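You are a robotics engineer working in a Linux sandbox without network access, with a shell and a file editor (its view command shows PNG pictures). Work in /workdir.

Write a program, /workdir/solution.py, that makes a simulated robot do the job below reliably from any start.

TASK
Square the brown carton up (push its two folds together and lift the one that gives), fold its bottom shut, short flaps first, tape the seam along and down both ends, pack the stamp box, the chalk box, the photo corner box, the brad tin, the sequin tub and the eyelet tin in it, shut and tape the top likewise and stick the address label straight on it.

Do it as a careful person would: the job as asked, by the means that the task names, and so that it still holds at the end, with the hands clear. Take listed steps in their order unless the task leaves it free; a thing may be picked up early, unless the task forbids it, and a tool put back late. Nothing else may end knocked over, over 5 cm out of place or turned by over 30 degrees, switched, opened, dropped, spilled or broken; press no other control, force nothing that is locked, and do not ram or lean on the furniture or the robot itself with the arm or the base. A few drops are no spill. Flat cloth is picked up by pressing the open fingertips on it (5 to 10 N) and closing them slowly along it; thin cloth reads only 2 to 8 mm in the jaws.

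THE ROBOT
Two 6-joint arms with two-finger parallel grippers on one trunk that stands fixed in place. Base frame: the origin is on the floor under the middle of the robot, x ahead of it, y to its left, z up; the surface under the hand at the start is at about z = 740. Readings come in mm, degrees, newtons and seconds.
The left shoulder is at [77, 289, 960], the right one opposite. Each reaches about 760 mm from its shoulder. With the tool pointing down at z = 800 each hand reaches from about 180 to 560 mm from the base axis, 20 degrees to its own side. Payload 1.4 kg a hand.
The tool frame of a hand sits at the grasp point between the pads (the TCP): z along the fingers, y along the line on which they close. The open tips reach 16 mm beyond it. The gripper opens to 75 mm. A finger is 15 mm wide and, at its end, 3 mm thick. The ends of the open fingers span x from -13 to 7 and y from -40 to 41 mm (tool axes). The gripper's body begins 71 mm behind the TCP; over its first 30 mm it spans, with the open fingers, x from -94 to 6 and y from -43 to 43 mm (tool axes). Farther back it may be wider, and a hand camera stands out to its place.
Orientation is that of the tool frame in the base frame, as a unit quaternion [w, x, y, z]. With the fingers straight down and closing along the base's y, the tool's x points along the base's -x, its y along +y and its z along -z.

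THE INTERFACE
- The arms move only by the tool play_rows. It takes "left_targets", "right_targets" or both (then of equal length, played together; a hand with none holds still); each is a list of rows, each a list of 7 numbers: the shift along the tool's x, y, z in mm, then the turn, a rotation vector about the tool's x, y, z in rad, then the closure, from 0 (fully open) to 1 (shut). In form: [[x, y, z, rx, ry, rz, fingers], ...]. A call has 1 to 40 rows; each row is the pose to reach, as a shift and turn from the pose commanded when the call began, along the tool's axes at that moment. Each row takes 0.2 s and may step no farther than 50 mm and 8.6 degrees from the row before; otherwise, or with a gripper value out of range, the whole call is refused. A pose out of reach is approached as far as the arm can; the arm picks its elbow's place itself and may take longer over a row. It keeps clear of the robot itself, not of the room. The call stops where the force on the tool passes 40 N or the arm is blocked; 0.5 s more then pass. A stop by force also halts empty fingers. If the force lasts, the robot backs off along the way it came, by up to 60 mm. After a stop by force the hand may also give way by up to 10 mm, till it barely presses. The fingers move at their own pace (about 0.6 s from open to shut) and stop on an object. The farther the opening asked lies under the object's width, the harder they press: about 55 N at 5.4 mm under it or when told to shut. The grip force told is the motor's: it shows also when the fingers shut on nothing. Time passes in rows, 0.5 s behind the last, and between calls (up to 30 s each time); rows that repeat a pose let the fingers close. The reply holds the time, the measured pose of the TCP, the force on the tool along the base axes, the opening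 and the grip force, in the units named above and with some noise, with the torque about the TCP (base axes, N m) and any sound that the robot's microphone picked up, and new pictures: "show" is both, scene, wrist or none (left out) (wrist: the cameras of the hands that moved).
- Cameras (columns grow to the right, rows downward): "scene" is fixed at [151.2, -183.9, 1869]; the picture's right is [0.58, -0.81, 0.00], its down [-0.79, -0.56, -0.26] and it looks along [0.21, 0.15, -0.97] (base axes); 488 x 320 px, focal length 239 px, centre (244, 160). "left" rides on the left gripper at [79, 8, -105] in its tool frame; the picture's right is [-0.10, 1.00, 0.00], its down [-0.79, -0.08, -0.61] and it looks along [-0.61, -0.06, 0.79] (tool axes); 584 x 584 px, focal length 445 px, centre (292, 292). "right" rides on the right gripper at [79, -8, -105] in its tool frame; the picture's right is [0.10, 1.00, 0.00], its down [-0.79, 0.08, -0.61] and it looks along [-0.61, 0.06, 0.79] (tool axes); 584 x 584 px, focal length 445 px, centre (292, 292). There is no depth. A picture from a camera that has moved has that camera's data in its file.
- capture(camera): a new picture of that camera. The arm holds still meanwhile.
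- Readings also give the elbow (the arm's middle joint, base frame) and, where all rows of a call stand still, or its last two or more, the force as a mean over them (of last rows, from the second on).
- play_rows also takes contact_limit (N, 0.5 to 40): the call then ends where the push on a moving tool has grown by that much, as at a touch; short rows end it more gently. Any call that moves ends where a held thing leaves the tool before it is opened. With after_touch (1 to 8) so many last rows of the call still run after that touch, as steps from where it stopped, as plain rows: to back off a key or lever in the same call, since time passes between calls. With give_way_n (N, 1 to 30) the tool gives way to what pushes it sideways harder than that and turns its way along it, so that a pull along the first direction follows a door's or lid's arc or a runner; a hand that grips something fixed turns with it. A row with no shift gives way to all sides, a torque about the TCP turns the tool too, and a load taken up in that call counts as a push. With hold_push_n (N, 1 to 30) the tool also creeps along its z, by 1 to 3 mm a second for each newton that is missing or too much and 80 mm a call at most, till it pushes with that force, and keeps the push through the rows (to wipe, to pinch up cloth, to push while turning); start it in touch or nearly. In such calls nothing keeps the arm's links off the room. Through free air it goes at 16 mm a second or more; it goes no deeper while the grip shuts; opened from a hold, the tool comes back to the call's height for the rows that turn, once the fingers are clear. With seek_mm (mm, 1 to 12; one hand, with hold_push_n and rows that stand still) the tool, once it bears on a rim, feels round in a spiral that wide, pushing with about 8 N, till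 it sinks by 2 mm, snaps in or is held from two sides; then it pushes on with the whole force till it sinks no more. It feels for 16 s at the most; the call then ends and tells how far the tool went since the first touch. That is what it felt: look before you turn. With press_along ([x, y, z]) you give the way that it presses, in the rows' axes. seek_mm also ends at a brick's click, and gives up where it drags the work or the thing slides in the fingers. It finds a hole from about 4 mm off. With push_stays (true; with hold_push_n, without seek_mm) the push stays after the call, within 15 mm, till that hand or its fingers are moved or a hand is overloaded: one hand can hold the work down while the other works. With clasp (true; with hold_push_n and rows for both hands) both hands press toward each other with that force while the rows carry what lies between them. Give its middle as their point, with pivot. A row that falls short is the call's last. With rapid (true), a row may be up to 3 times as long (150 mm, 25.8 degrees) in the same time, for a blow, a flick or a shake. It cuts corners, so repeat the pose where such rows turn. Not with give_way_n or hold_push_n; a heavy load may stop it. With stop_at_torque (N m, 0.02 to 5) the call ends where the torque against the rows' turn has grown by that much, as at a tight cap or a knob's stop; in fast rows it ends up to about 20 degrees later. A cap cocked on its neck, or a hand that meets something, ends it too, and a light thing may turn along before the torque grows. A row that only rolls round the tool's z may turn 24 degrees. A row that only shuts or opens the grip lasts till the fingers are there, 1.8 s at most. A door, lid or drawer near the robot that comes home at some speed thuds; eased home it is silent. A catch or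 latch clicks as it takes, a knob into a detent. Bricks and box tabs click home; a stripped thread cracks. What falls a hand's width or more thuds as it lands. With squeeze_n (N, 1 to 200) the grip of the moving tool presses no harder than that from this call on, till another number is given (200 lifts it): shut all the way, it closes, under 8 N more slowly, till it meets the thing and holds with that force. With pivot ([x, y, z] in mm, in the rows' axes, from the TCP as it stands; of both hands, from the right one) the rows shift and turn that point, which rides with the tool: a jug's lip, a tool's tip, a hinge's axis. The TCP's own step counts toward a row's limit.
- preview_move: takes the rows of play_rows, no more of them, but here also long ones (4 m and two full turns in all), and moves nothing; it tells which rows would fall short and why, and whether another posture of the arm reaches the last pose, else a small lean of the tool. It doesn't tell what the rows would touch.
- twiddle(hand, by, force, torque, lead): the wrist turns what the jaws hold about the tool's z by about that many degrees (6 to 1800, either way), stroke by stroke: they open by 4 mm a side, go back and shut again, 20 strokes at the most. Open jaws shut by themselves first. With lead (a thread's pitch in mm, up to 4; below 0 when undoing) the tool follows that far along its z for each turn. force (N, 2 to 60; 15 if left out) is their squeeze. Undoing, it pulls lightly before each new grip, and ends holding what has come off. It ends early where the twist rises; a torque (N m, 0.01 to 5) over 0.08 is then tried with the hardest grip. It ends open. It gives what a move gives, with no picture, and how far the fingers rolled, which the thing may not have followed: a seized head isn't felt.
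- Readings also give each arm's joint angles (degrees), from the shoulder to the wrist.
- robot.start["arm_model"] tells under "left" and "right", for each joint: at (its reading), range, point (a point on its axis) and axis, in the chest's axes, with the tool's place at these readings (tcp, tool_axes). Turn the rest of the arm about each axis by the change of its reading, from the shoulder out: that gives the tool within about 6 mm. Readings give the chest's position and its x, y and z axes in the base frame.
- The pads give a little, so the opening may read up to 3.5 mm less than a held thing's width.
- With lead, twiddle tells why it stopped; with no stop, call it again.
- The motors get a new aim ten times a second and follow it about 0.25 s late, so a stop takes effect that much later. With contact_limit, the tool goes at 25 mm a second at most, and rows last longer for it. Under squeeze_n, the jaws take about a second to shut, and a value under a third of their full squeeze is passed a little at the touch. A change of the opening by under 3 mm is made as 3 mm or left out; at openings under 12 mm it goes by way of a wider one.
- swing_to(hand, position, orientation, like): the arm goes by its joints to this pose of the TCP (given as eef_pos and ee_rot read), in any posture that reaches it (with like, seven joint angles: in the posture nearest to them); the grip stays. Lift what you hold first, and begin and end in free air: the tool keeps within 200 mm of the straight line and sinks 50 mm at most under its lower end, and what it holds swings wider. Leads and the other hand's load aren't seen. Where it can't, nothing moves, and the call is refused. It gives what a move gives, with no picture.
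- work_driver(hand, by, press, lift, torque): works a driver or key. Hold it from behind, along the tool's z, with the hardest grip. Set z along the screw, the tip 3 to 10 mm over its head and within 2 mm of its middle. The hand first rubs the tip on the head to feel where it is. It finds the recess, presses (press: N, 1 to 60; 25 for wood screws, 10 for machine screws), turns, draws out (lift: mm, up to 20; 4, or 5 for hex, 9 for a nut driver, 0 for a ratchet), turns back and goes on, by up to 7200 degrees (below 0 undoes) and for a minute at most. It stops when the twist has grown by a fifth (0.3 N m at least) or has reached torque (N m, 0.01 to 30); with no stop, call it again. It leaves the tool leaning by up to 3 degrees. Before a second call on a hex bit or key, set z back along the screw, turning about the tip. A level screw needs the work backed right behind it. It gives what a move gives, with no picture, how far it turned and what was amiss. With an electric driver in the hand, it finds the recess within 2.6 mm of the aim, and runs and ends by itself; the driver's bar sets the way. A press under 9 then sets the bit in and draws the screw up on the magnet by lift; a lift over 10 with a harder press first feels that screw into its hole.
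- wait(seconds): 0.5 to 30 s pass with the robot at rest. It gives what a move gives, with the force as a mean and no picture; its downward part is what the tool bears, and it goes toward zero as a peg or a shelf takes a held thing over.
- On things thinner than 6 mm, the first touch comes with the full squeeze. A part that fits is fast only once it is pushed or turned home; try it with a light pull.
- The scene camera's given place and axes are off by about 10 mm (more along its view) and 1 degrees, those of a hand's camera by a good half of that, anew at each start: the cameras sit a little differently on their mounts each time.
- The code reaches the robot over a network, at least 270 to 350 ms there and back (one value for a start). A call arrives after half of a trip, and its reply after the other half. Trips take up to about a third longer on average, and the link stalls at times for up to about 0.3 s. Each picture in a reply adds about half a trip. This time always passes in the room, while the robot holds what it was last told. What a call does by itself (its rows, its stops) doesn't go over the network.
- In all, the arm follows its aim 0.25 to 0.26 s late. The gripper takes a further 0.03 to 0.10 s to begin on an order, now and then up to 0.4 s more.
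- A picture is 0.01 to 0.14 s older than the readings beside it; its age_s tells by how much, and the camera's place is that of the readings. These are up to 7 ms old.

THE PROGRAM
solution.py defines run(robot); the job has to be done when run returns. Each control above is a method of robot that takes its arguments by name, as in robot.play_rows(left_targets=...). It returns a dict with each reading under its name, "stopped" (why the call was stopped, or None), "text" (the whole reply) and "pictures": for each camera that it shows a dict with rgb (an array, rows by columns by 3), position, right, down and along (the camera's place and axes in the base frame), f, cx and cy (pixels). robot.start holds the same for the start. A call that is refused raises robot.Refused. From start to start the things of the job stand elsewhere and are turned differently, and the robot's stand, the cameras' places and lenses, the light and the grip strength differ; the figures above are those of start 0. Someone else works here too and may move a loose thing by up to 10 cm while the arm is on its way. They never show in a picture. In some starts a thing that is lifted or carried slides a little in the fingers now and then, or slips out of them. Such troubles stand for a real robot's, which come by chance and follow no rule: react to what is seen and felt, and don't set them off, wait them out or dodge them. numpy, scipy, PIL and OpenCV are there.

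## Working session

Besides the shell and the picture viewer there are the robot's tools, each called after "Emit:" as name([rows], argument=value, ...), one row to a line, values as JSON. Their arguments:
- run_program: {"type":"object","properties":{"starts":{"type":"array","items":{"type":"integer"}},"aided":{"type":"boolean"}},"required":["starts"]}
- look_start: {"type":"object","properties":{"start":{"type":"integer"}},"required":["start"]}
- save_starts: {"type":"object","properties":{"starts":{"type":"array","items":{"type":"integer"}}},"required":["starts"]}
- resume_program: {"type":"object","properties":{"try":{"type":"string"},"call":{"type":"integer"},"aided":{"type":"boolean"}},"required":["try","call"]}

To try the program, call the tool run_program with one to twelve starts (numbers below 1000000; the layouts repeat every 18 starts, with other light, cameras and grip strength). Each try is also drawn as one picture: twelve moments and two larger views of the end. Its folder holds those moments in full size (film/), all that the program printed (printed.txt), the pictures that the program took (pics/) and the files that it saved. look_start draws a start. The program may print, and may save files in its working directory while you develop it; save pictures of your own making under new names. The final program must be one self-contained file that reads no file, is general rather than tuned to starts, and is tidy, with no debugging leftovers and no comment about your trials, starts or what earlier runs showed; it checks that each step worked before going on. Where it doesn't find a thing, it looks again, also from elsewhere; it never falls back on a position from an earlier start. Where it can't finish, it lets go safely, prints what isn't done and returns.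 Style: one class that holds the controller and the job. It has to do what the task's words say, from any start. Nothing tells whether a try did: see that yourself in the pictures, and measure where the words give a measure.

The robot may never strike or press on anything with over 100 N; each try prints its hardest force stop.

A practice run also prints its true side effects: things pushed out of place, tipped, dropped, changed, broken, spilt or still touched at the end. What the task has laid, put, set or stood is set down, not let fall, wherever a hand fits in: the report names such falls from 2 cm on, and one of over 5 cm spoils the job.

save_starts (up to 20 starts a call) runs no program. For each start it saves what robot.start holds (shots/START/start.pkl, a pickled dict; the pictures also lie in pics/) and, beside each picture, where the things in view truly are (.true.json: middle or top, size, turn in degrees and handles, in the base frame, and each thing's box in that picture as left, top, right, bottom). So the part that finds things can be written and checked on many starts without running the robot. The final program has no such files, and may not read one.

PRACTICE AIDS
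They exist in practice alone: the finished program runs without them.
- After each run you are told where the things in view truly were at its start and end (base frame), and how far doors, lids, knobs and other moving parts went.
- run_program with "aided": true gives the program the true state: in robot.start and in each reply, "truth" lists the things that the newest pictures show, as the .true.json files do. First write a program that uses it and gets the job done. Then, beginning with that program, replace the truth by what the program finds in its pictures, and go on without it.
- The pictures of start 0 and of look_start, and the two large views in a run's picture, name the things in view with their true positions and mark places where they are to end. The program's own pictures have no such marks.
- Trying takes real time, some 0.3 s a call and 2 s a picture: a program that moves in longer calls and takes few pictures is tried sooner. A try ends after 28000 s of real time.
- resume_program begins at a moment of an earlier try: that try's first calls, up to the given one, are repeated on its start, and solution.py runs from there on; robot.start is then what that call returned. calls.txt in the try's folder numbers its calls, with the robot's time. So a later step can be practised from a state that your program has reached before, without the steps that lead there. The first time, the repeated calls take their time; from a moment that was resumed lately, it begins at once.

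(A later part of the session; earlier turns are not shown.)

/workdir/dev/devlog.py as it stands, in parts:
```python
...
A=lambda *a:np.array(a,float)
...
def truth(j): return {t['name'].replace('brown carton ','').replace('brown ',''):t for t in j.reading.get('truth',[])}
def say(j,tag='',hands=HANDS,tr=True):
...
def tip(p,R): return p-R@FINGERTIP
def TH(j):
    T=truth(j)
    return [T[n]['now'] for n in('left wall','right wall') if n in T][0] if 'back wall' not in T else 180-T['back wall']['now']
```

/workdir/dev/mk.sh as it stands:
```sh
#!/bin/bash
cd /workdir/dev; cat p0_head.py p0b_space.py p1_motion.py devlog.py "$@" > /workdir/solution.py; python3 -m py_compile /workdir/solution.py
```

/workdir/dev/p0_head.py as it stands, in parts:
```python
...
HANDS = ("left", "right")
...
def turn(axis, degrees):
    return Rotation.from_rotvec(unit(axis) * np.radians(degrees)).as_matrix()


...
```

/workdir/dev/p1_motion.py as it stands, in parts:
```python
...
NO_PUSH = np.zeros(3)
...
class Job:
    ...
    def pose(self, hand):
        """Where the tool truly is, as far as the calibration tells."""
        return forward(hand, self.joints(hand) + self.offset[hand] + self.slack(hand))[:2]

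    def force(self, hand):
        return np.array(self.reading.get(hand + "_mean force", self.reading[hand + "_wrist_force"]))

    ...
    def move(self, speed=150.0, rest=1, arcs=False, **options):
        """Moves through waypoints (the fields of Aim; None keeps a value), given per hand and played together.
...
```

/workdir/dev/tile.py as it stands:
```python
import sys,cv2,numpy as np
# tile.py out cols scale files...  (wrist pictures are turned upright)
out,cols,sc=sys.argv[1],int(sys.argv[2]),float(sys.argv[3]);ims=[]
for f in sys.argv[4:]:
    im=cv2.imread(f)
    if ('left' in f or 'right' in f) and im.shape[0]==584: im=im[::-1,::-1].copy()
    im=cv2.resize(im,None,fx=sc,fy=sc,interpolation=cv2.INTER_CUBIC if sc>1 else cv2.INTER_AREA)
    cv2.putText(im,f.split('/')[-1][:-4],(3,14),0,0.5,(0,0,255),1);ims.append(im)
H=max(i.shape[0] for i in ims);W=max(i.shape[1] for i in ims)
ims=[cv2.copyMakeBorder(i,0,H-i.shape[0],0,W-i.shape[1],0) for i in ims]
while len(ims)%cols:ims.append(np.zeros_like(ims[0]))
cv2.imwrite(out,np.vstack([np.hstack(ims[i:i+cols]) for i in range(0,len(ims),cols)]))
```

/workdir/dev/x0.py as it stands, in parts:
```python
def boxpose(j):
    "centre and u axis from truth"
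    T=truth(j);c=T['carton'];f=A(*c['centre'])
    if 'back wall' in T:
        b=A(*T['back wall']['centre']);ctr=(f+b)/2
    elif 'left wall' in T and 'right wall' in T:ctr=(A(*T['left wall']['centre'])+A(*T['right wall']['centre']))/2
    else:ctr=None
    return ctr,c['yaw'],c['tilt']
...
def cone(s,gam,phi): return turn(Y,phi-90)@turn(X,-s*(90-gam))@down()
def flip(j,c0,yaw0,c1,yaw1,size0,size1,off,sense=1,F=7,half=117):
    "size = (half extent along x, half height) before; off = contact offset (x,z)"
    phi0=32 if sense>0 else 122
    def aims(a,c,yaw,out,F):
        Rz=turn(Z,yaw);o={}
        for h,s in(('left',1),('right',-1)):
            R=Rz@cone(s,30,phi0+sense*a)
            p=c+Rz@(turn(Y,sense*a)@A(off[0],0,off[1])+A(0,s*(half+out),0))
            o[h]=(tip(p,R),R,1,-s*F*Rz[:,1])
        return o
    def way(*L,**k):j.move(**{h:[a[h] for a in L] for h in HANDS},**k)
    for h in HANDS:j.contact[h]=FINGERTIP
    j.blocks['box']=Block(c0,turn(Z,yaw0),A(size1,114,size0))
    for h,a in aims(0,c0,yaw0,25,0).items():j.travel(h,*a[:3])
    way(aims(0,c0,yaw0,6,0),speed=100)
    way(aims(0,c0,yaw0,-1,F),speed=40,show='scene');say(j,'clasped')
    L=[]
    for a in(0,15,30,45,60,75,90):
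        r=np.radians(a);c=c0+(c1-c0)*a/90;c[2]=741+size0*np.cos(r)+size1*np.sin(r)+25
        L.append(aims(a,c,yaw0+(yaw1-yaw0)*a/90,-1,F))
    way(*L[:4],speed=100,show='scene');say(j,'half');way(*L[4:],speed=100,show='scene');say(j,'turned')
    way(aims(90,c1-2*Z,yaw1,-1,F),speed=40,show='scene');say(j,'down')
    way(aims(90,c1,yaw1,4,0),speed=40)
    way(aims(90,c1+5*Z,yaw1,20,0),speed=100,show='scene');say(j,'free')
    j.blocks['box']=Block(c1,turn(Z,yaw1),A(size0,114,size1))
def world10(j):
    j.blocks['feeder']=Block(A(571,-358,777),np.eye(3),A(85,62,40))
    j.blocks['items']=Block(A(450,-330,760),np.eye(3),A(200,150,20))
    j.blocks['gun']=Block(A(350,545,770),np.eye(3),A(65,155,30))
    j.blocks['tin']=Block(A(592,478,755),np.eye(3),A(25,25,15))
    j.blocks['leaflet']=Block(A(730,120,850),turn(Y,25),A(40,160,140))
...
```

Emit:
resume_program(try="032_start10", call=29, aided=true)

```text
start 10: the program ran to its end; ended at 93 s after 5 calls; force stops 0; side effects: swap carton right is still touched; swap carton left is still touched; picture: runs/035_start10/film.png
truly, at the start (base frame, mm): brown carton middle [425.0, 120.0, 743.0], turned -90.0 degrees; stamp box middle [292.0, -210.0, 756.0], turned -115.0 degrees; brown carton inside top [380.0, 120.0, 825.0], turned -90.0 degrees; chalk box middle [455.0, -221.0, 752.0], turned 52.0 degrees; photo corner box middle [447.0, -447.0, 757.0], turned -46.0 degrees; brad tin middle [598.0, -246.0, 752.0], turned -57.0 degrees; sequin tub middle [318.0, -399.0, 759.0], turned -71.0 degrees; eyelet tin middle [584.0, 459.0, 755.0], turned -74.0 degrees; address label middle [545.0, -358.0, 815.0], turned -90.0 degrees; brown carton left bottom flap middle [338.0, 150.0, 750.0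], turned to 0.0 degrees (shut 90.0, open 0.0); brown carton front bottom flap middle [334.0, 120.0, 743.0], turned to 0.0 degrees (shut 90.0, open 0.0); brown carton left wall middle [425.0, 150.0, 750.0], turned to 2.0 degrees (shut 90.0, open 0.0); brown carton back bottom flap middle [334.0, -40.0, 753.0], turned to 0.0 degrees (shut 90.0, open 0.0); brown carton back wall middle [425.0, -40.0, 753.0], turned to 178.0 degrees (shut 90.0, open 0.0); brown carton left top flap middle [512.0, 150.0, 750.0], turned to 0.0 degrees (shut 90.0, open 0.0); brown carton front top flap middle [516.0, 120.0, 743.0], turned to 0.0 degrees (shut 90.0, open 0.0)
truly, at the end (base frame, mm): stamp box middle [292.0, -210.0, 756.0], turned -115.0 degrees; sequin tub middle [318.0, -399.0, 759.0], turned -71.0 degrees; eyelet tin middle [592.0, 478.0, 755.0], turned -83.0 degrees; brown carton left wall middle [419.0, 124.0, 825.0], turned to 88.6 degrees (shut 90.0, open 0.0); brown carton right wall middle [431.0, -99.0, 825.0], turned to 88.6 degrees (shut 90.0, open 0.0); brown carton right bottom flap middle [344.0, -104.0, 825.0], turned to 0.0 degrees (shut 90.0, open 0.0); brown carton left bottom flap middle [332.0, 119.0, 825.0], turned to 0.0 degrees (shut 90.0, open 0.0); brown carton left top flap middle [506.0, 128.0, 825.0], turned to 1.2 degrees (shut 90.0, open 0.0); brown carton right top flap middle [519.0, -94.0, 825.0], turned to 0.0 degrees (shut 90.0, open 0.0); brown carton back wall middle [425.0, 11.0, 907.0], turned to 91.4 degrees (shut 90.0, open 0.0); brown carton back bottom flap middle [334.0, 6.0, 907.0], turned to 0.0 degrees (shut 90.0, open 0.0); brown carton back top flap middle [516.0, 16.0, 907.0], turned to 0.0 degrees (shut 90.0, open 0.0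); brown carton front bottom flap middle [334.0, 9.0, 743.0], turned to 0.1 degrees (shut 90.0, open 0.0); brown carton front top flap middle [516.0, 19.0, 743.0], turned to 0.1 degrees (shut 90.0, open 0.0); carton leaflet middle [744.0, 40.0, 873.0], turned -90.0 degrees
truly, parts that move: brown carton left bottom flap turns from 90 (shut) to 0 (open) degrees: 0 at the start, 0 to 0 on the way, 0 at the end; brown carton front bottom flap turns from 90 (shut) to 0 (open) degrees: 0 at the start, 0 to 0.1 on the way, 0.1 at the end; brown carton left wall turns from 90 (shut) to 0 (open) degrees: 2 at the start, 2 to 88.7 on the way, 88.6 at the end; brown carton back bottom flap turns from 90 (shut) to 0 (open) degrees: 0 at the start, 0 to 0 on the way, 0 at the end; brown carton back wall turns from 90 (shut) to 0 (open) degrees: 178 at the start, 91.3 to 178 on the way, 91.4 at the end; brown carton left top flap turns from 90 (shut) to 0 (open) degrees: 0 at the start, 0 to 1.2 on the way, 1.2 at the end; brown carton front top flap turns from 90 (shut) to 0 (open) degrees: 0 at the start, 0 to 0.1 on the way, 0.1 at the end; brown carton right wall turns from 90 (shut) to 0 (open) degrees: 88.1 at the start, 87.7 to 88.7 on the way, 88.6 at the end
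state 0.0 /workdir/runs/033_start10/states.pkl
[1 fwd] t=84 | l p[419. 136. 846.] e[-3.3 -5.7  2.1] er1.1 F[-7.  4.  4.] w0 | r p[ 425. -114.  846.] e[-1.8  4.1  1.4] er0.8 F[-6. -3.  4.] w0
      bB:0 bT:0 bW:92 fB:0 fT:0 lB:0 lT:1 lW:88 rB:0 rT:0 rW:88 carton[423.0, 14.0, 743.0] y-88.0 t0
[2 F12] t=86 | l p[417. 134. 845.] e[-4.7 -7.   0.8] er1.8 F[-6.  8.  5.] w0 | r p[ 425. -113.  845.] e[-1.9  4.9  0.8] er1.1 F[-5. -7.  2.] w0
      bB:0 bT:0 bW:92 fB:0 fT:0 lB:0 lT:1 lW:88 rB:0 rT:0 rW:88 carton[425.0, 14.0, 743.0] y-87.0 t0
[3 back] t=88 | l p[388. 135. 844.] e[-8.7 -6.5 -0.7] er2.7 F[ 6. 11. -6.] w0 | r p[ 395. -115.  844.] e[-6.2  3.  -0.4] er1.6 F[  7. -10.  -6.] w0
      bB:0 bT:0 bW:92 fB:0 fT:0 lB:0 lT:1 lW:88 rB:0 rT:0 rW:88 carton[425.0, 14.0, 743.0] y-87.0 t0
[4 up] t=90 | l p[387. 135. 859.] e[-9.5 -6.5 -0.1] er2.7 F[ 2. 10. -6.] w0 | r p[ 397. -115.  860.] e[-4.3  2.9  0.8] er1.2 F[ 6. -9. -6.] w0
      bB:0 bT:0 bW:92 fB:0 fT:0 lB:0 lT:1 lW:89 rB:0 rT:0 rW:88 carton[425.0, 14.0, 743.0] y-87.0 t0
[5 up] t=93 | l p[387. 135. 874.] e[-9.7 -6.5  0. ] er2.7 F[-1. 10. -6.] w0 | r p[ 395. -116.  875.] e[-6.2  2.5  0.4] er1.0 F[ -1. -10.  -7.] w0
      bB:0 bT:0 bW:91 fB:0 fT:0 lB:0 lT:1 lW:89 rB:0 rT:0 rW:89
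```

```bash
cd /workdir; python3 - <<'E'
import pickle
for run,idx in(('035',[0,1,2,3,4]),('028',[2,3]),('031',[6,7,13,14])):
    log=pickle.load(open(f'runs/{run}_start10/log.pkl','rb'))['log']
    for i in idx:
        r=log[i][2];print(run,i,r['left_wrist_force'],r['left_moment'],r['right_wrist_force'],r['right_moment'],r['left_joint angles'])
print(pickle.load(open(f'runs/035_start10/log.pkl','rb'))['log'][3][2]['text'][-900:])
E
ls runs/035_start10/pics; python3 dev/tile.py v/a.png 2 1 $(ls runs/035_start10/pics/*_left.png runs/035_start10/pics/*_right.png | grep -E "$(ls runs/035_start10/pics/*_left.png | sed -n 3p | xargs basename | cut -c1-3)")
```

```text
035 0 [1.2, 7.7, 5.8] [0.03, 0.06, -0.09] [2.4, -7.0, 3.7] [0.02, 0.1, 0.11] [4.0, 26.0, 0.0, 149.1, -56.7, 32.9, 4.3]
035 1 [-7.0, 3.7, 4.2] [0.05, -0.1, 0.12] [-6.1, -3.3, 3.5] [-0.04, -0.08, -0.19] [3.9, 27.8, 0.0, 142.5, -52.6, 33.3, 4.2]
035 2 [-5.5, 8.0, 5.1] [0.13, -0.11, 0.13] [-5.4, -6.7, 2.2] [-0.03, -0.07, -0.22] [4.0, 28.1, 0.0, 142.2, -52.0, 32.9, 4.4]
035 3 [5.7, 11.0, -5.6] [0.02, 0.05, -0.03] [6.6, -9.8, -5.6] [0.01, 0.12, 0.05] [4.3, 25.4, 0.0, 148.7, -55.5, 32.4, 4.4]
035 4 [1.9, 9.6, -6.1] [0.02, -0.21, -0.03] [5.7, -9.4, -5.9] [-0.03, -0.2, 0.06] [4.3, 20.9, 0.0, 148.7, -50.9, 32.4, 4.4]
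028 2 [-2.4, 16.6, 5.5] [-0.02, 0.05, -0.02] [-1.5, -16.5, 2.0] [0.07, 0.03, 0.03] [7.7, 34.1, 0.0, 156.9, -78.2, 32.1, -81.8]
028 3 [2.1, 13.6, -9.3] [-0.05, -0.2, -0.04] [5.4, -13.7, -8.5] [-0.01, -0.21, 0.03] [7.8, 26.5, 0.0, 157.2, -71.6, 32.0, -81.8]
031 6 [-10.2, 9.5, 0.5] [-0.02, -0.09, -0.14] [-6.7, -8.8, 0.4] [0.04, -0.03, 0.16] [17.2, 17.9, 0.0, 107.4, 32.1, 74.9, 24.0]
031 7 [-0.9, 5.5, -5.6] [0.02, -0.13, -0.11] [0.2, -5.7, -5.6] [0.03, -0.14, 0.1] [17.4, 17.4, 0.0, 104.5, 36.3, 75.4, 24.0]
031 13 [1.7, 7.0, 3.2] [-0.01, 0.03, -0.14] [3.0, -7.1, 1.8] [0.08, 0.1, 0.16] [3.9, 22.0, 0.0, 123.0, 4.3, 40.2, 27.4]
031 14 [0.2, 5.4, -6.2] [-0.07, -0.23, -0.15] [-1.3, -5.3, -3.8] [0.07, -0.17, 0.06] [4.0, 19.2, 0.0, 121.1, 8.4, 40.8, 27.4]
time: 88.1
left_eef_pos: [386.1, 133.0, 845.8]
left_ee_rot: [0.415, 0.244, 0.754, -0.447]
left_wrist_force: [5.7, 11.0, -5.6]
left_moment: [0.02, 0.05, -0.03]
left_width: 0.0
left_grasp_force: 40.2
left_joint angles: [4.3, 25.4, 0.0, 148.7, -55.5, 32.4, 4.4]
left_elbow: [192.9, 290.0, 1199.0]
right_eef_pos: [397.2, -115.7, 844.0]
right_ee_rot: [0.407, -0.265, 0.748, 0.453]
right_wrist_force: [6.6, -9.8, -5.6]
right_moment: [0.01, 0.12, 0.05]
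right_width: 0.0
right_grasp_force: 42.4
right_joint angles: [7.1, 27.7, 0.0, 144.3, -53.6, 32.9, 4.1]
right_elbow: [202.1, -282.0, 1194.1]
left joints allow a turn about the tool's z of: [120.0, -110.0]
right joints allow a turn about the tool's z of: [110.0, -120.0]
chest position: [0.2, 0.1, 960.1]
chest axes: [[1.0, 0.0, 0.0], [0.0, 1.0, 0.0], [0.0, 0.0, 1.0]]
045_scene.json
045_scene.png
046_left.json
046_left.png
046_right.json
046_right.png
046_scene.json
046_scene.png
047_left.json
047_left.png
047_right.json
047_right.png
047_scene.json
047_scene.png
048_left.json
048_left.png
048_right.json
048_right.png
048_scene.json
048_scene.png
049_left.json
049_left.png
049_right.json
049_right.png
049_scene.json
049_scene.png
050_left.json
050_left.png
050_right.json
050_right.png
050_scene.json
050_scene.png
```

View /workdir/v/a.png

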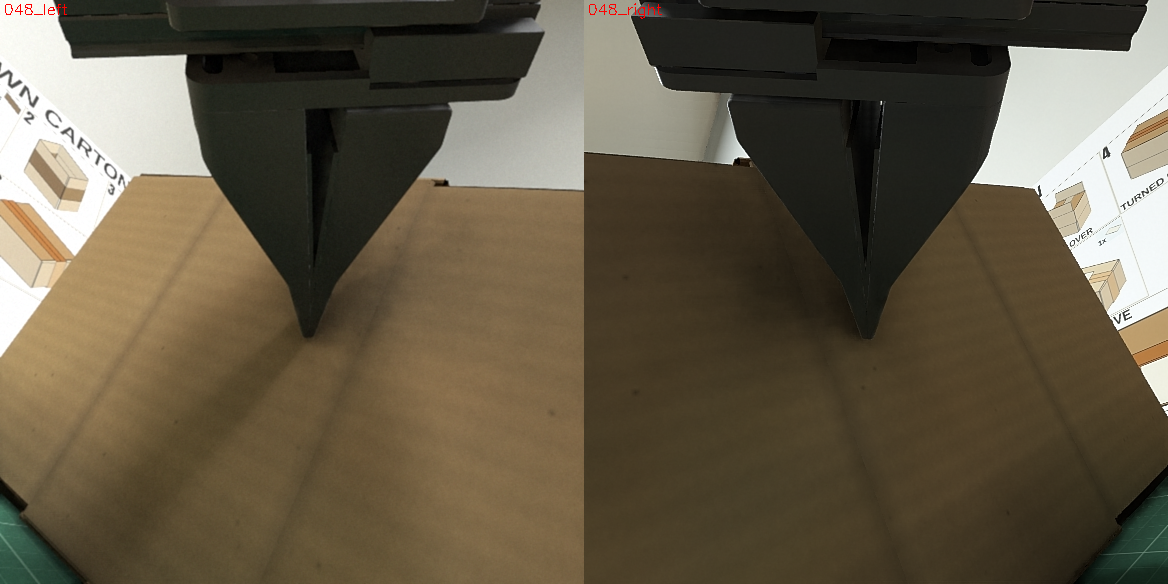

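```bash
cd /workdir/dev; cat > e12.py <<'E'
def experiment(j):
    def trial(gam,phi,tw,F,dz,dx):
        c0,yaw,_=boxpose(j);Rz=turn(Z,yaw+90)
        def aims(out,F,fw=0):
            o={}
            for h,s in(('left',1),('right',-1)):
                R=Rz@cone(s,gam,phi)@turn(Y,tw)
                o[h]=(tip(c0+Rz@A(fw-dx/2,s*(116+out),dz),R),R,1,-s*F*Rz[:,1])
            return o
        def way(*L,**k):j.move(**{h:[a[h] for a in L] for h in HANDS},**k)
        way(aims(18,0),speed=100)
        way(aims(6,0),aims(0,F),aims(0,F,dx),speed=40,rest=1,show='scene');t=truth(j)['carton']
        print((gam,phi,tw,F,dz,dx),boxpose(j)[0]-c0,TH(j),*[(j.pose(h)[0]-j.aim[h].p).round() for h in HANDS])
        way(aims(18,0,dx),speed=40,show='scene')
    j.move(left=[(j.aim['left'].p+20*Y,None,None,NO_PUSH)],right=[(j.aim['right'].p-20*Y,None,None,NO_PUSH)],show='scene')
    for a in[(30,32,0,5,15,20),(30,60,0,5,15,-20),(30,90,0,5,15,20),(30,110,0,5,15,-20),(55,90,0,5,15,20),(55,40,0,5,15,-20),(35,90,15,5,45,20),(35,35,15,5,45,-20),(35,90,0,5,-30,20)]:
        try:trial(*a)
        except Trouble as e:print(e)
E
./mk.sh x0.py e12.py
```

```text
(no output)
```

Emit:
resume_program(try="032_start10", call=29, aided=true)

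```text
start 10: the program ran to its end; ended at 148 s after 26 calls; force stops 0; side effects: none; picture: runs/036_start10/film.png
truly, at the start (base frame, mm): brown carton middle [425.0, 120.0, 743.0], turned -90.0 degrees; stamp box middle [292.0, -210.0, 756.0], turned -115.0 degrees; brown carton inside top [380.0, 120.0, 825.0], turned -90.0 degrees; chalk box middle [455.0, -221.0, 752.0], turned 52.0 degrees; photo corner box middle [447.0, -447.0, 757.0], turned -46.0 degrees; brad tin middle [598.0, -246.0, 752.0], turned -57.0 degrees; sequin tub middle [318.0, -399.0, 759.0], turned -71.0 degrees; eyelet tin middle [584.0, 459.0, 755.0], turned -74.0 degrees; address label middle [545.0, -358.0, 815.0], turned -90.0 degrees; brown carton left bottom flap middle [338.0, 150.0, 750.0], turned to 0.0 degrees (shut 90.0, open 0.0); brown carton front bottom flap middle [334.0, 120.0, 743.0], turned to 0.0 degrees (shut 90.0, open 0.0); brown carton left wall middle [425.0, 150.0, 750.0], turned to 2.0 degrees (shut 90.0, open 0.0); brown carton back bottom flap middle [334.0, -40.0, 753.0], turned to 0.0 degrees (shut 90.0, open 0.0); brown carton back wall middle [425.0, -40.0, 753.0], turned to 178.0 degrees (shut 90.0, open 0.0); brown carton left top flap middle [512.0, 150.0, 750.0], turned to 0.0 degrees (shut 90.0, open 0.0); brown carton front top flap middle [516.0, 120.0, 743.0], turned to 0.0 degrees (shut 90.0, open 0.0)
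truly, at the end (base frame, mm): brown carton middle [435.0, 24.0, 743.0], turned -86.0 degrees; stamp box middle [292.0, -210.0, 756.0], turned -115.0 degrees; chalk box middle [455.0, -221.0, 752.0], turned 52.0 degrees; photo corner box middle [447.0, -447.0, 757.0], turned -46.0 degrees; eyelet tin middle [592.0, 478.0, 755.0], turned -83.0 degrees; brown carton right wall middle [444.0, -98.0, 824.0], turned to 82.4 degrees (shut 90.0, open 0.0); brown carton left wall middle [427.0, 125.0, 825.0], turned to 82.4 degrees (shut 90.0, open 0.0); brown carton right bottom flap middle [357.0, -104.0, 824.0], turned to 0.0 degrees (shut 90.0, open 0.0); brown carton left bottom flap middle [340.0, 119.0, 825.0], turned to 0.0 degrees (shut 90.0, open 0.0); brown carton left top flap middle [515.0, 131.0, 825.0], turned to 1.2 degrees (shut 90.0, open 0.0); brown carton right top flap middle [531.0, -91.0, 824.0], turned to 0.0 degrees (shut 90.0, open 0.0); brown carton back wall middle [437.0, 3.0, 906.0], turned to 97.6 degrees (shut 90.0, open 0.0); brown carton front bottom flap middle [344.0, 17.0, 743.0], turned to 0.1 degrees (shut 90.0, open 0.0); brown carton front top flap middle [526.0, 31.0, 743.0], turned to 0.2 degrees (shut 90.0, open 0.0); brown carton back bottom flap middle [345.0, -3.0, 906.0], turned to 0.0 degrees (shut 90.0, open 0.0); brown carton back top flap middle [528.0, 10.0, 906.0], turned to 0.0 degrees (shut 90.0, open 0.0)
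truly, parts that move: brown carton left bottom flap turns from 90 (shut) to 0 (open) degrees: 0 at the start, 0 to 0 on the way, 0 at the end; brown carton front bottom flap turns from 90 (shut) to 0 (open) degrees: 0 at the start, 0 to 0.1 on the way, 0.1 at the end; brown carton left wall turns from 90 (shut) to 0 (open) degrees: 2 at the start, 2 to 88.4 on the way, 82.4 at the end; brown carton back bottom flap turns from 90 (shut) to 0 (open) degrees: 0 at the start, 0 to 0 on the way, 0 at the end; brown carton back wall turns from 90 (shut) to 0 (open) degrees: 178 at the start, 91.7 to 178 on the way, 97.6 at the end; brown carton left top flap turns from 90 (shut) to 0 (open) degrees: 0 at the start, 0 to 1.2 on the way, 1.2 at the end; brown carton front top flap turns from 90 (shut) to 0 (open) degrees: 0 at the start, 0 to 0.2 on the way, 0.2 at the end; brown carton right wall turns from 90 (shut) to 0 (open) degrees: 88.1 at the start, 82.4 to 88.4 on the way, 82.4 at the end
state 0.0 /workdir/runs/035_start10/states.pkl
(30, 32, 0, 5, 15, 20) [1.  0.5 0. ] 88.3 [-1. -5.  2.] [-3.  4.  2.]
(30, 60, 0, 5, 15, -20) [0.  0.5 0. ] 87.8 [-5. -4. -0.] [-6.  3. -2.]
(30, 90, 0, 5, 15, 20) [0.5 1.5 0. ] 87.5 [-2. -4.  4.] [-2.  4.  2.]
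(30, 110, 0, 5, 15, -20) [-0.5  1.   0. ] 87.5 [-4. -3. -3.] [-4.  4. -4.]
(55, 90, 0, 5, 15, 20) [25.   1.5  2. ] 87.5 [-1. -5. -0.] [0. 5. 0.]
(55, 40, 0, 5, 15, -20) [-15.5  -1.5   0. ] 86.9 [ 1. -5.  3.] [-4.  2. -2.]
the right hand cannot reach [ 453. -112.  879.]
(35, 35, 15, 5, 45, -20) [-13.    1.5   0. ] 87.4 [-4. -3. -2.] [-5.  2. -4.]
(35, 90, 0, 5, -30, 20) [19.  -2.  -0.5] 82.5 [-1. -5.  3.] [-3.  4.  1.]
```

```bash
cd /workdir/dev; python3 - <<'E'
s=open('x0.py').read()
s=s.replace("R=Rz@cone(s,30,phi0+sense*a)","R=Rz@cone(s,45,phi0+sense*a*70/90)").replace("phi0=32 if sense>0 else 122","phi0=35 if sense>0 else 105").replace("half=117","half=116")
open('x0.py','w').write(s)
E
cat > e11.py <<'E'
def experiment(j):
    world10(j)
    flip(j,A(421,12,825),1,A(410,10,872),0,84,131,(-33,0))
    print(boxpose(j))
E
./mk.sh x0.py e11.py
```

```text
(no output)
```

Emit:
resume_program(try="024_start10", call=25, aided=true)

```text
start 10: the program ran to its end; ended at 94 s after 9 calls; force stops 0; side effects: none; picture: runs/037_start10/film.png
truly, at the start (base frame, mm): brown carton middle [425.0, 120.0, 743.0], turned -90.0 degrees; stamp box middle [292.0, -210.0, 756.0], turned -115.0 degrees; brown carton inside top [380.0, 120.0, 825.0], turned -90.0 degrees; chalk box middle [455.0, -221.0, 752.0], turned 52.0 degrees; photo corner box middle [447.0, -447.0, 757.0], turned -46.0 degrees; brad tin middle [598.0, -246.0, 752.0], turned -57.0 degrees; sequin tub middle [318.0, -399.0, 759.0], turned -71.0 degrees; eyelet tin middle [584.0, 459.0, 755.0], turned -74.0 degrees; address label middle [545.0, -358.0, 815.0], turned -90.0 degrees; brown carton left bottom flap middle [338.0, 150.0, 750.0], turned to 0.0 degrees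 (shut 90.0, open 0.0); brown carton front bottom flap middle [334.0, 120.0, 743.0], turned to 0.0 degrees (shut 90.0, open 0.0); brown carton left wall middle [425.0, 150.0, 750.0], turned to 2.0 degrees (shut 90.0, open 0.0); brown carton back bottom flap middle [334.0, -40.0, 753.0], turned to 0.0 degrees (shut 90.0, open 0.0); brown carton back wall middle [425.0, -40.0, 753.0], turned to 178.0 degrees (shut 90.0, open 0.0); brown carton left top flap middle [512.0, 150.0, 750.0], turned to 0.0 degrees (shut 90.0, open 0.0); brown carton front top flap middle [516.0, 120.0, 743.0], turned to 0.0 degrees (shut 90.0, open 0.0)
truly, at the end (base frame, mm): brown carton middle [295.0, 16.0, 873.0], turned -69.0 degrees; stamp box middle [292.0, -210.0, 756.0], turned -115.0 degrees; chalk box middle [455.0, -221.0, 752.0], turned 52.0 degrees; photo corner box middle [447.0, -447.0, 757.0], turned -46.0 degrees; brad tin middle [598.0, -246.0, 752.0], turned -57.0 degrees; eyelet tin middle [592.0, 478.0, 755.0], turned -83.0 degrees; brown carton right bottom flap middle [416.0, -93.0, 960.0], turned to 0.0 degrees (shut 90.0, open 0.0); brown carton right wall middle [416.0, -93.0, 873.0], turned to 65.7 degrees (shut 90.0, open 0.0); brown carton left bottom flap middle [338.0, 117.0, 960.0], turned to 0.0 degrees (shut 90.0, open 0.0); brown carton left wall middle [338.0, 117.0, 873.0], turned to 65.7 degrees (shut 90.0, open 0.0); brown carton right top flap middle [416.0, -93.0, 786.0], turned to 0.0 degrees (shut 90.0, open 0.0); brown carton back bottom flap middle [458.0, 8.0, 964.0], turned to 0.0 degrees (shut 90.0, open 0.0); brown carton left top flap middle [338.0, 116.0, 786.0], turned to 1.2 degrees (shut 90.0, open 0.0); brown carton back wall middle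 [458.0, 8.0, 873.0], turned to 114.3 degrees (shut 90.0, open 0.0); brown carton front bottom flap middle [295.0, 16.0, 964.0], turned to 0.1 degrees (shut 90.0, open 0.0); brown carton back top flap middle [458.0, 8.0, 782.0], turned to 0.1 degrees (shut 90.0, open 0.0)
truly, parts that move: brown carton left bottom flap turns from 90 (shut) to 0 (open) degrees: 0 at the start, 0 to 0 on the way, 0 at the end; brown carton front bottom flap turns from 90 (shut) to 0 (open) degrees: 0 at the start, 0 to 0.1 on the way, 0.1 at the end; brown carton left wall turns from 90 (shut) to 0 (open) degrees: 2 at the start, 2 to 88.6 on the way, 65.7 at the end; brown carton back bottom flap turns from 90 (shut) to 0 (open) degrees: 0 at the start, 0 to 0 on the way, 0 at the end; brown carton back wall turns from 90 (shut) to 0 (open) degrees: 178 at the start, 91.4 to 178 on the way, 114.3 at the end; brown carton left top flap turns from 90 (shut) to 0 (open) degrees: 0 at the start, 0 to 1.2 on the way, 1.2 at the end; brown carton front top flap turns from 90 (shut) to 0 (open) degrees: 0 at the start, 0 to 0.6 on the way, 0.6 at the end; brown carton right wall turns from 90 (shut) to 0 (open) degrees: 88.1 at the start, 65.7 to 88.6 on the way, 65.7 at the end
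state 0.0 /workdir/runs/032_start10/states.pkl
[4 clasped] t=81 | l p[368. 134. 828.] e[-8.1 -3.3 -3.9] er1.9 F[-5. 10.  4.] w0 | r p[ 379. -113.  832.] e[-1.6  2.4  0.2] er1.2 F[-4. -8.  5.] w0
      bB:0 bT:0 bW:91 fB:0 fT:0 lB:0 lT:1 lW:89 rB:0 rT:0 rW:89 carton[423.0, 14.0, 743.0] y-89.0 t0
[5 half] t=85 | l p[382. 131. 951.] e[-5.1 -6.3 -1.3] er1.5 F[-10.   4.  -3.] w0 | r p[ 394. -112.  954.] e[4.1 3.3 1.5] er1.2 F[-6. -5. -2.] w0
      bB:0 bT:0 bW:102 fB:0 lB:0 lT:1 lW:78 rB:0 rT:0 rW:78 carton[340.0, 14.0, 857.0] y-83.0 t54
[6 turned] t=88 | l p[410. 130. 942.] e[-3.4 -6.1  1.2] er1.2 F[-14.   4.   0.] w0 | r p[ 415. -113.  940.] e[ 2.1  3.  -1.1] er0.7 F[-11.  -5.  -3.] w0
      bB:0 bT:0 bW:103 fB:0 fT:1 lB:0 lT:1 lW:77 rB:0 rT:0 rW:77 carton[331.0, 19.0, 872.0] y-83.0 t77
[7 down] t=90 | l p[414. 125. 923.] e[  1.1 -11.5   9.5] er4.0 F[0. 2. 3.] w0 | r p[ 412. -106.  922.] e[-1.1 10.7  8.2] er3.4 F[ 0. -2.  2.] w0
      bB:0 bT:0 bW:114 fB:0 lB:0 lT:1 lW:66 rB:0 rT:0 rW:66 carton[295.0, 16.0, 873.0] y-70.0 t90
[9 free] t=93 | l p[413. 156. 921.] e[ 0.3 -1.6 -0.2] er0.9 F[-10.  -2.  -0.] w0 | r p[ 415. -137.  926.] e[1.7 0.  5. ] er1.4 F[-8.  1. -1.] w0
      bB:0 bT:0 bW:114 fB:0 lB:0 lT:1 lW:66 rB:0 rT:0 rW:66 carton[295.0, 16.0, 873.0] y-69.0 t90
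(array([376.5,  12. , 873. ]), -69.0, 90)
```

```bash
cd /workdir/dev; cat > e12.py <<'E'
def experiment(j):
    def trial(gam,phi,tw,F):
        c0,yaw,_=boxpose(j);Rz=turn(Z,yaw+90)
        def aims(out,F,dz):
            o={}
            for h,s in(('left',1),('right',-1)):
                R=Rz@cone(s,gam,phi)@turn(Y,tw)
                o[h]=(tip(c0+Rz@A(0,s*(116+out),dz),R),R,1,-s*F*Rz[:,1])
            return o
        def way(*L,**k):j.move(**{h:[a[h] for a in L] for h in HANDS},**k)
        way(aims(18,0,45),speed=100)
        way(aims(6,0,35),aims(0,F,30),aims(0,F,10),speed=40,rest=1,show='scene')
        print((gam,phi,tw,F),boxpose(j)[0]-c0,TH(j),*[(j.pose(h)[0]-j.aim[h].p).round() for h in HANDS],*[j.force(h).round() for h in HANDS])
        way(aims(0,F,25),aims(18,0,30),speed=40,show='scene')
    j.move(left=[(j.aim['left'].p+20*Y,None,None,NO_PUSH)],right=[(j.aim['right'].p-20*Y,None,None,NO_PUSH)],show='scene')
    for a in[(25,45,0,8),(37,45,0,8),(45,45,0,8),(55,45,0,8),(65,45,0,8),(45,45,20,8),(45,45,-20,8),(45,95,0,8),(20,60,45,8),(0,60,55,8),(10,60,-45,8)]:
        try:trial(*a)
        except Trouble as e:print(e)
E
./mk.sh x0.py e12.py
```

```text
(no output)
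```

Emit:
resume_program(try="032_start10", call=29, aided=true)

```text
start 10: the program ran to its end; ended at 139 s after 23 calls; force stops 0; side effects: none; picture: runs/038_start10/film.png
truly, at the start (base frame, mm): brown carton middle [425.0, 120.0, 743.0], turned -90.0 degrees; stamp box middle [292.0, -210.0, 756.0], turned -115.0 degrees; brown carton inside top [380.0, 120.0, 825.0], turned -90.0 degrees; chalk box middle [455.0, -221.0, 752.0], turned 52.0 degrees; photo corner box middle [447.0, -447.0, 757.0], turned -46.0 degrees; brad tin middle [598.0, -246.0, 752.0], turned -57.0 degrees; sequin tub middle [318.0, -399.0, 759.0], turned -71.0 degrees; eyelet tin middle [584.0, 459.0, 755.0], turned -74.0 degrees; address label middle [545.0, -358.0, 815.0], turned -90.0 degrees; brown carton left bottom flap middle [338.0, 150.0, 750.0], turned to 0.0 degrees (shut 90.0, open 0.0); brown carton front bottom flap middle [334.0, 120.0, 743.0], turned to 0.0 degrees (shut 90.0, open 0.0); brown carton left wall middle [425.0, 150.0, 750.0], turned to 2.0 degrees (shut 90.0, open 0.0); brown carton back bottom flap middle [334.0, -40.0, 753.0], turned to 0.0 degrees (shut 90.0, open 0.0); brown carton back wall middle [425.0, -40.0, 753.0], turned to 178.0 degrees (shut 90.0, open 0.0); brown carton left top flap middle [512.0, 150.0, 750.0], turned to 0.0 degrees (shut 90.0, open 0.0); brown carton front top flap middle [516.0, 120.0, 743.0], turned to 0.0 degrees (shut 90.0, open 0.0)
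truly, at the end (base frame, mm): brown carton middle [418.0, 29.0, 743.0], turned -79.0 degrees; stamp box middle [292.0, -210.0, 756.0], turned -115.0 degrees; sequin tub middle [318.0, -399.0, 759.0], turned -71.0 degrees; eyelet tin middle [592.0, 478.0, 755.0], turned -83.0 degrees; brown carton left wall middle [397.0, 132.0, 825.0], turned to 85.3 degrees (shut 90.0, open 0.0); brown carton right wall middle [440.0, -87.0, 825.0], turned to 85.3 degrees (shut 90.0, open 0.0); brown carton right top flap middle [526.0, -71.0, 825.0], turned to 0.0 degrees (shut 90.0, open 0.0); brown carton left top flap middle [483.0, 148.0, 825.0], turned to 1.2 degrees (shut 90.0, open 0.0); brown carton left bottom flap middle [311.0, 115.0, 825.0], turned to 0.0 degrees (shut 90.0, open 0.0); brown carton right bottom flap middle [354.0, -104.0, 825.0], turned to 0.4 degrees (shut 90.0, open 0.0); brown carton back wall middle [420.0, 16.0, 906.0], turned to 94.7 degrees (shut 90.0, open 0.0); brown carton back top flap middle [510.0, 34.0, 906.0], turned to 0.1 degrees (shut 90.0, open 0.0); brown carton back bottom flap middle [330.0, -2.0, 906.0], turned to 0.1 degrees (shut 90.0, open 0.0); brown carton front top flap middle [507.0, 46.0, 744.0], turned to 1.0 degrees (shut 90.0, open 0.0); brown carton front bottom flap middle [328.0, 11.0, 744.0], turned to 0.8 degrees (shut 90.0, open 0.0); carton leaflet middle [744.0, 40.0, 873.0], turned -90.0 degrees
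truly, parts that move: brown carton left bottom flap turns from 90 (shut) to 0 (open) degrees: 0 at the start, 0 to 0 on the way, 0 at the end; brown carton front bottom flap turns from 90 (shut) to 0 (open) degrees: 0 at the start, 0 to 0.8 on the way, 0.8 at the end; brown carton left wall turns from 90 (shut) to 0 (open) degrees: 2 at the start, 2 to 88.4 on the way, 85.3 at the end; brown carton back bottom flap turns from 90 (shut) to 0 (open) degrees: 0 at the start, 0 to 0.1 on the way, 0.1 at the end; brown carton back wall turns from 90 (shut) to 0 (open) degrees: 178 at the start, 91.6 to 178 on the way, 94.7 at the end; brown carton left top flap turns from 90 (shut) to 0 (open) degrees: 0 at the start, 0 to 1.2 on the way, 1.2 at the end; brown carton front top flap turns from 90 (shut) to 0 (open) degrees: 0 at the start, 0 to 1.3 on the way, 1 at the end; brown carton right wall turns from 90 (shut) to 0 (open) degrees: 88.1 at the start, 85.3 to 88.4 on the way, 85.3 at the end
state 0.0 /workdir/runs/036_start10/states.pkl
(25, 45, 0, 8) [1.  0.5 0. ] 88.3 [-5. -5.  0.] [-8.  4. -0.] [1. 9. 4.] [ 1. -8.  3.]
(37, 45, 0, 8) [1.5 1.  0. ] 88.4 [-4. -4.  1.] [-7.  4.  1.] [0. 8. 5.] [ 2. -9.  4.]
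(45, 45, 0, 8) [5. 3. 0.] 87.9 [-3. -3.  1.] [0. 6. 8.] [-0. 10.  7.] [ 1. -8.  6.]
(55, 45, 0, 8) [11.  3.  0.] 88.3 [ 5. -3.  9.] [ 7.  6. 11.] [ 0. 10.  9.] [ 1. -8.  7.]
(65, 45, 0, 8) [14.  1.  0.] 87.4 [10. -6. 14.] [ 9.  4. 11.] [-3.  8.  9.] [ 2. -8.  7.]
(45, 45, 20, 8) [0.  1.5 0. ] 87.1 [ 3. -2.  6.] [-2.  4.  5.] [-2. 10.  6.] [ 3. -8.  5.]
the left hand cannot reach [383. 143. 852.]
(45, 95, 0, 8) [-0.5  1.   0. ] 86.1 [-3. -4.  6.] [-4.  4.  6.] [-1.  8.  6.] [ 2. -8.  4.]
the right hand cannot reach [ 450. -121.  870.]
the left hand cannot reach [400. 165. 873.]
the left hand cannot reach [385. 163. 866.]
```

```bash
cd /workdir/dev; python3 - <<'E'
s=open('x0.py').read()
s=s.replace("R=Rz@cone(s,45,phi0+sense*a*70/90)","R=Rz@cone(s,56,phi0+sense*a*40/90)").replace("phi0=35 if sense>0 else 105","phi0=50 if sense>0 else 90")
s=s.replace("    way(aims(90,c1-2*Z,yaw1,-1,F),speed=40,show='scene');say(j,'down')\n    way(aims(90,c1,yaw1,4,0),speed=40)","    way(aims(90,c1+6*Z,yaw1,-1,F),speed=40,show='scene');say(j,'down')\n    way(aims(90,c1+6*Z,yaw1,0,F/3),aims(90,c1+6*Z,yaw1,6,0),speed=20)")
open('x0.py','w').write(s)
E
./mk.sh x0.py e11.py
```

```text
(no output)
```

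Emit:
resume_program(try="024_start10", call=25, aided=true)

```text
start 10: the program ran to its end; ended at 91 s after 9 calls; force stops 0; side effects: none; picture: runs/039_start10/film.png
truly, at the start (base frame, mm): brown carton middle [425.0, 120.0, 743.0], turned -90.0 degrees; stamp box middle [292.0, -210.0, 756.0], turned -115.0 degrees; brown carton inside top [380.0, 120.0, 825.0], turned -90.0 degrees; chalk box middle [455.0, -221.0, 752.0], turned 52.0 degrees; photo corner box middle [447.0, -447.0, 757.0], turned -46.0 degrees; brad tin middle [598.0, -246.0, 752.0], turned -57.0 degrees; sequin tub middle [318.0, -399.0, 759.0], turned -71.0 degrees; eyelet tin middle [584.0, 459.0, 755.0], turned -74.0 degrees; address label middle [545.0, -358.0, 815.0], turned -90.0 degrees; brown carton left bottom flap middle [338.0, 150.0, 750.0], turned to 0.0 degrees (shut 90.0, open 0.0); brown carton front bottom flap middle [334.0, 120.0, 743.0], turned to 0.0 degrees (shut 90.0, open 0.0); brown carton left wall middle [425.0, 150.0, 750.0], turned to 2.0 degrees (shut 90.0, open 0.0); brown carton back bottom flap middle [334.0, -40.0, 753.0], turned to 0.0 degrees (shut 90.0, open 0.0); brown carton back wall middle [425.0, -40.0, 753.0], turned to 178.0 degrees (shut 90.0, open 0.0); brown carton left top flap middle [512.0, 150.0, 750.0], turned to 0.0 degrees (shut 90.0, open 0.0); brown carton front top flap middle [516.0, 120.0, 743.0], turned to 0.0 degrees (shut 90.0, open 0.0)
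truly, at the end (base frame, mm): brown carton middle [321.0, 12.0, 743.0], turned -91.0 degrees; chalk box middle [455.0, -221.0, 752.0], turned 52.0 degrees; brad tin middle [598.0, -246.0, 752.0], turned -57.0 degrees; eyelet tin middle [592.0, 478.0, 755.0], turned -83.0 degrees; brown carton left top flap middle [410.0, 118.0, 825.0], turned to 1.2 degrees (shut 90.0, open 0.0); brown carton right top flap middle [407.0, -104.0, 825.0], turned to 1.4 degrees (shut 90.0, open 0.0); brown carton left wall middle [323.0, 120.0, 825.0], turned to 87.2 degrees (shut 90.0, open 0.0); brown carton back top flap middle [412.0, 3.0, 907.0], turned to 0.2 degrees (shut 90.0, open 0.0); brown carton right wall middle [319.0, -104.0, 825.0], turned to 87.2 degrees (shut 90.0, open 0.0); brown carton back wall middle [321.0, 4.0, 907.0], turned to 92.8 degrees (shut 90.0, open 0.0); brown carton left bottom flap middle [235.0, 121.0, 825.0], turned to 0.4 degrees (shut 90.0, open 0.0); brown carton right bottom flap middle [232.0, -102.0, 825.0], turned to 0.1 degrees (shut 90.0, open 0.0); brown carton back bottom flap middle [229.0, 6.0, 907.0], turned to 0.2 degrees (shut 90.0, open 0.0); brown carton front top flap middle [412.0, 10.0, 744.0], turned to 1.0 degrees (shut 90.0, open 0.0); brown carton front bottom flap middle [230.0, 13.0, 743.0], turned to 0.3 degrees (shut 90.0, open 0.0); carton leaflet middle [744.0, 40.0, 873.0], turned -90.0 degrees
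truly, parts that move: brown carton left bottom flap turns from 90 (shut) to 0 (open) degrees: 0 at the start, 0 to 0.4 on the way, 0.4 at the end; brown carton front bottom flap turns from 90 (shut) to 0 (open) degrees: 0 at the start, 0 to 0.3 on the way, 0.3 at the end; brown carton left wall turns from 90 (shut) to 0 (open) degrees: 2 at the start, 2 to 88.4 on the way, 87.2 at the end; brown carton back bottom flap turns from 90 (shut) to 0 (open) degrees: 0 at the start, 0 to 0.2 on the way, 0.2 at the end; brown carton back wall turns from 90 (shut) to 0 (open) degrees: 178 at the start, 91.6 to 178 on the way, 92.8 at the end; brown carton left top flap turns from 90 (shut) to 0 (open) degrees: 0 at the start, 0 to 1.2 on the way, 1.2 at the end; brown carton front top flap turns from 90 (shut) to 0 (open) degrees: 0 at the start, 0 to 1 on the way, 1 at the end; brown carton right wall turns from 90 (shut) to 0 (open) degrees: 88.1 at the start, 87.2 to 88.4 on the way, 87.2 at the end
state 0.0 /workdir/runs/037_start10/states.pkl
[4 clasped] t=80 | l p[378. 133. 836.] e[ 0.3 -2.2  0.7] er1.0 F[-6. 11.  4.] w0 | r p[ 380. -109.  838.] e[-1.6  3.6  3. ] er1.3 F[ -5. -10.   4.] w0
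      bB:0 bT:0 bW:92 fB:0 fT:0 lB:0 lT:1 lW:88 rB:0 rT:0 rW:88 carton[422.0, 16.0, 743.0] y-89.0 t0
[5 half] t=83 | l p[383. 130. 952.] e[-3.6 -4.8 -1.5] er1.2 F[-8.  6. -4.] w0 | r p[ 389. -111.  954.] e[0.7 1.9 0.5] er0.5 F[-8. -7. -3.] w0
      bB:0 bT:0 bW:92 fB:0 lB:0 lT:1 lW:88 rB:0 rT:0 rW:88 carton[373.0, 10.0, 851.0] y-88.0 t33
[6 turned] t=85 | l p[406. 130. 940.] e[-4.2 -4.  -3. ] er0.8 F[-10.   6.  -3.] w0 | r p[ 410. -111.  941.] e[ 0.1  3.2 -2.5] er0.7 F[-10.  -6.  -3.] w0
      bB:0 bW:92 fB:0 lB:0 lT:1 lW:88 rB:0 rT:0 rW:88 carton[361.0, 11.0, 849.0] y-89.0 t54
[7 down] t=87 | l p[404. 130. 934.] e[-6.3 -3.6  9.3] er2.1 F[0. 6. 7.] w0 | r p[ 407. -111.  932.] e[-3.4  2.9  7.9] er1.6 F[ 0. -6.  6.] w0
      bB:0 bW:92 fB:0 lB:0 lT:1 lW:88 rB:0 rT:0 rW:88 carton[356.0, 11.0, 844.0] y-90.0 t55
[9 free] t=91 | l p[409. 152. 926.] e[-0.9 -3.4  2.5] er1.2 F[ 1. -2.  3.] w0 | r p[ 409. -135.  927.] e[-0.7 -0.2  3.5] er0.9 F[0. 0. 1.] w0
      bB:0 bT:0 bW:93 fB:0 fT:1 lB:0 lT:1 lW:87 rB:0 rT:1 rW:87 carton[321.0, 12.0, 743.0] y-91.0 t0
(array([321.,   8., 825.]), -91.0, 0)
```

```bash
cd /workdir/dev; python3 - <<'E'
s=open('x0.py').read()
s=s.replace("R=Rz@cone(s,56,phi0+sense*a*40/90)","R=Rz@cone(s,54,phi0+sense*a*82/90)").replace("phi0=50 if sense>0 else 90","phi0=26 if sense>0 else 108")
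s=s.replace("+size1*np.sin(r)+25","+size1*np.sin(r)+(25 if a<80 else 12)")
open('x0.py','w').write(s)
E
sed -i 's/A(410,10,872),0,84,131,(-33,0)/A(395,10,872),0,84,131,(-25,3)/' e11.py
./mk.sh x0.py e11.py
```

```text
(no output)
```

Emit:
resume_program(try="024_start10", call=25, aided=true)

```text
start 10: the program ran to its end; ended at 94 s after 9 calls; force stops 0; side effects: none; picture: runs/040_start10/film.png
truly, at the start (base frame, mm): brown carton middle [425.0, 120.0, 743.0], turned -90.0 degrees; stamp box middle [292.0, -210.0, 756.0], turned -115.0 degrees; brown carton inside top [380.0, 120.0, 825.0], turned -90.0 degrees; chalk box middle [455.0, -221.0, 752.0], turned 52.0 degrees; photo corner box middle [447.0, -447.0, 757.0], turned -46.0 degrees; brad tin middle [598.0, -246.0, 752.0], turned -57.0 degrees; sequin tub middle [318.0, -399.0, 759.0], turned -71.0 degrees; eyelet tin middle [584.0, 459.0, 755.0], turned -74.0 degrees; address label middle [545.0, -358.0, 815.0], turned -90.0 degrees; brown carton left bottom flap middle [338.0, 150.0, 750.0], turned to 0.0 degrees (shut 90.0, open 0.0); brown carton front bottom flap middle [334.0, 120.0, 743.0], turned to 0.0 degrees (shut 90.0, open 0.0); brown carton left wall middle [425.0, 150.0, 750.0], turned to 2.0 degrees (shut 90.0, open 0.0); brown carton back bottom flap middle [334.0, -40.0, 753.0], turned to 0.0 degrees (shut 90.0, open 0.0); brown carton back wall middle [425.0, -40.0, 753.0], turned to 178.0 degrees (shut 90.0, open 0.0); brown carton left top flap middle [512.0, 150.0, 750.0], turned to 0.0 degrees (shut 90.0, open 0.0); brown carton front top flap middle [516.0, 120.0, 743.0], turned to 0.0 degrees (shut 90.0, open 0.0)
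truly, at the end (base frame, mm): brown carton middle [310.0, 9.0, 873.0], turned -89.0 degrees; stamp box middle [292.0, -210.0, 756.0], turned -115.0 degrees; chalk box middle [455.0, -221.0, 752.0], turned 52.0 degrees; brad tin middle [598.0, -246.0, 752.0], turned -57.0 degrees; eyelet tin middle [592.0, 478.0, 755.0], turned -83.0 degrees; brown carton right wall middle [393.0, -103.0, 873.0], turned to 88.5 degrees (shut 90.0, open 0.0); brown carton left wall middle [391.0, 120.0, 873.0], turned to 88.5 degrees (shut 90.0, open 0.0); brown carton right bottom flap middle [393.0, -103.0, 960.0], turned to 0.0 degrees (shut 90.0, open 0.0); brown carton left bottom flap middle [391.0, 120.0, 960.0], turned to 0.0 degrees (shut 90.0, open 0.0); brown carton right top flap middle [393.0, -103.0, 786.0], turned to 0.0 degrees (shut 90.0, open 0.0); brown carton left top flap middle [391.0, 119.0, 786.0], turned to 1.2 degrees (shut 90.0, open 0.0); brown carton back wall middle [474.0, 7.0, 873.0], turned to 91.5 degrees (shut 90.0, open 0.0); brown carton back bottom flap middle [474.0, 7.0, 964.0], turned to 0.0 degrees (shut 90.0, open 0.0); brown carton front bottom flap middle [310.0, 9.0, 964.0], turned to 0.1 degrees (shut 90.0, open 0.0); brown carton back top flap middle [473.0, 7.0, 782.0], turned to 0.6 degrees (shut 90.0, open 0.0); brown carton front top flap middle [310.0, 9.0, 782.0], turned to 0.2 degrees (shut 90.0, open 0.0)
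truly, parts that move: brown carton left bottom flap turns from 90 (shut) to 0 (open) degrees: 0 at the start, 0 to 0 on the way, 0 at the end; brown carton front bottom flap turns from 90 (shut) to 0 (open) degrees: 0 at the start, 0 to 0.1 on the way, 0.1 at the end; brown carton left wall turns from 90 (shut) to 0 (open) degrees: 2 at the start, 2 to 88.5 on the way, 88.5 at the end; brown carton back bottom flap turns from 90 (shut) to 0 (open) degrees: 0 at the start, 0 to 0 on the way, 0 at the end; brown carton back wall turns from 90 (shut) to 0 (open) degrees: 178 at the start, 91.5 to 178 on the way, 91.5 at the end; brown carton left top flap turns from 90 (shut) to 0 (open) degrees: 0 at the start, 0 to 1.2 on the way, 1.2 at the end; brown carton front top flap turns from 90 (shut) to 0 (open) degrees: 0 at the start, 0 to 0.2 on the way, 0.2 at the end; brown carton right wall turns from 90 (shut) to 0 (open) degrees: 88.1 at the start, 87.6 to 88.5 on the way, 88.5 at the end
state 0.0 /workdir/runs/039_start10/states.pkl
[4 clasped] t=80 | l p[381. 133. 835.] e[-1.2 -2.9  1.2] er1.0 F[-4. 11.  5.] w0 | r p[ 386. -110.  837.] e[-0.4  3.   3.3] er1.0 F[-3. -9.  6.] w0
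      bB:0 bT:0 bW:92 fB:0 fT:0 lB:0 lT:1 lW:88 rB:0 rT:0 rW:88 carton[422.0, 15.0, 743.0] y-89.0 t0
[5 half] t=85 | l p[381. 131. 946.] e[-5.3 -4.1 -3.7] er1.2 F[-10.   6.  -4.] w0 | r p[ 389. -110.  950.] e[ 0.3  3.1 -0.1] er0.5 F[-7. -6. -3.] w0
      bB:0 bT:0 bW:92 fB:0 lB:0 lT:1 lW:88 rB:0 rT:0 rW:88 carton[332.0, 9.0, 863.0] y-88.0 t56
[6 turned] t=88 | l p[401. 129. 922.] e[-1.3 -4.9  0.6] er0.6 F[-14.   6.  -2.] w0 | r p[ 404. -113.  920.] e[ 1.8  1.6 -1.6] er0.7 F[-11.  -6.  -2.] w0
      bB:0 bT:0 bW:92 fB:0 fT:0 lB:0 lT:1 lW:88 rB:0 rT:0 rW:88 carton[310.0, 9.0, 887.0] y-89.0 t94
[7 down] t=90 | l p[400. 129. 919.] e[-2.2 -5.1  3.8] er0.9 F[-0.  5.  3.] w0 | r p[ 401. -113.  916.] e[-0.8  1.5  0.4] er0.4 F[ 1. -5.  2.] w0
      bB:0 bT:1 bW:92 fB:0 fT:0 lB:0 lT:1 lW:88 rB:0 rT:0 rW:88 carton[308.0, 10.0, 882.0] y-90.0 t93
[9 free] t=93 | l p[400. 154. 914.] e[-2.3 -1.4  0. ] er1.1 F[-3. -2.  2.] w0 | r p[ 400. -136.  915.] e[-1.5 -0.9  0.2] er1.0 F[-1.  1.  1.] w0
      bB:0 bT:1 bW:92 fB:0 fT:0 lB:0 lT:1 lW:88 rB:0 rT:0 rW:88 carton[310.0, 9.0, 873.0] y-89.0 t90
(array([392.,   8., 873.]), -89.0, 90)
```

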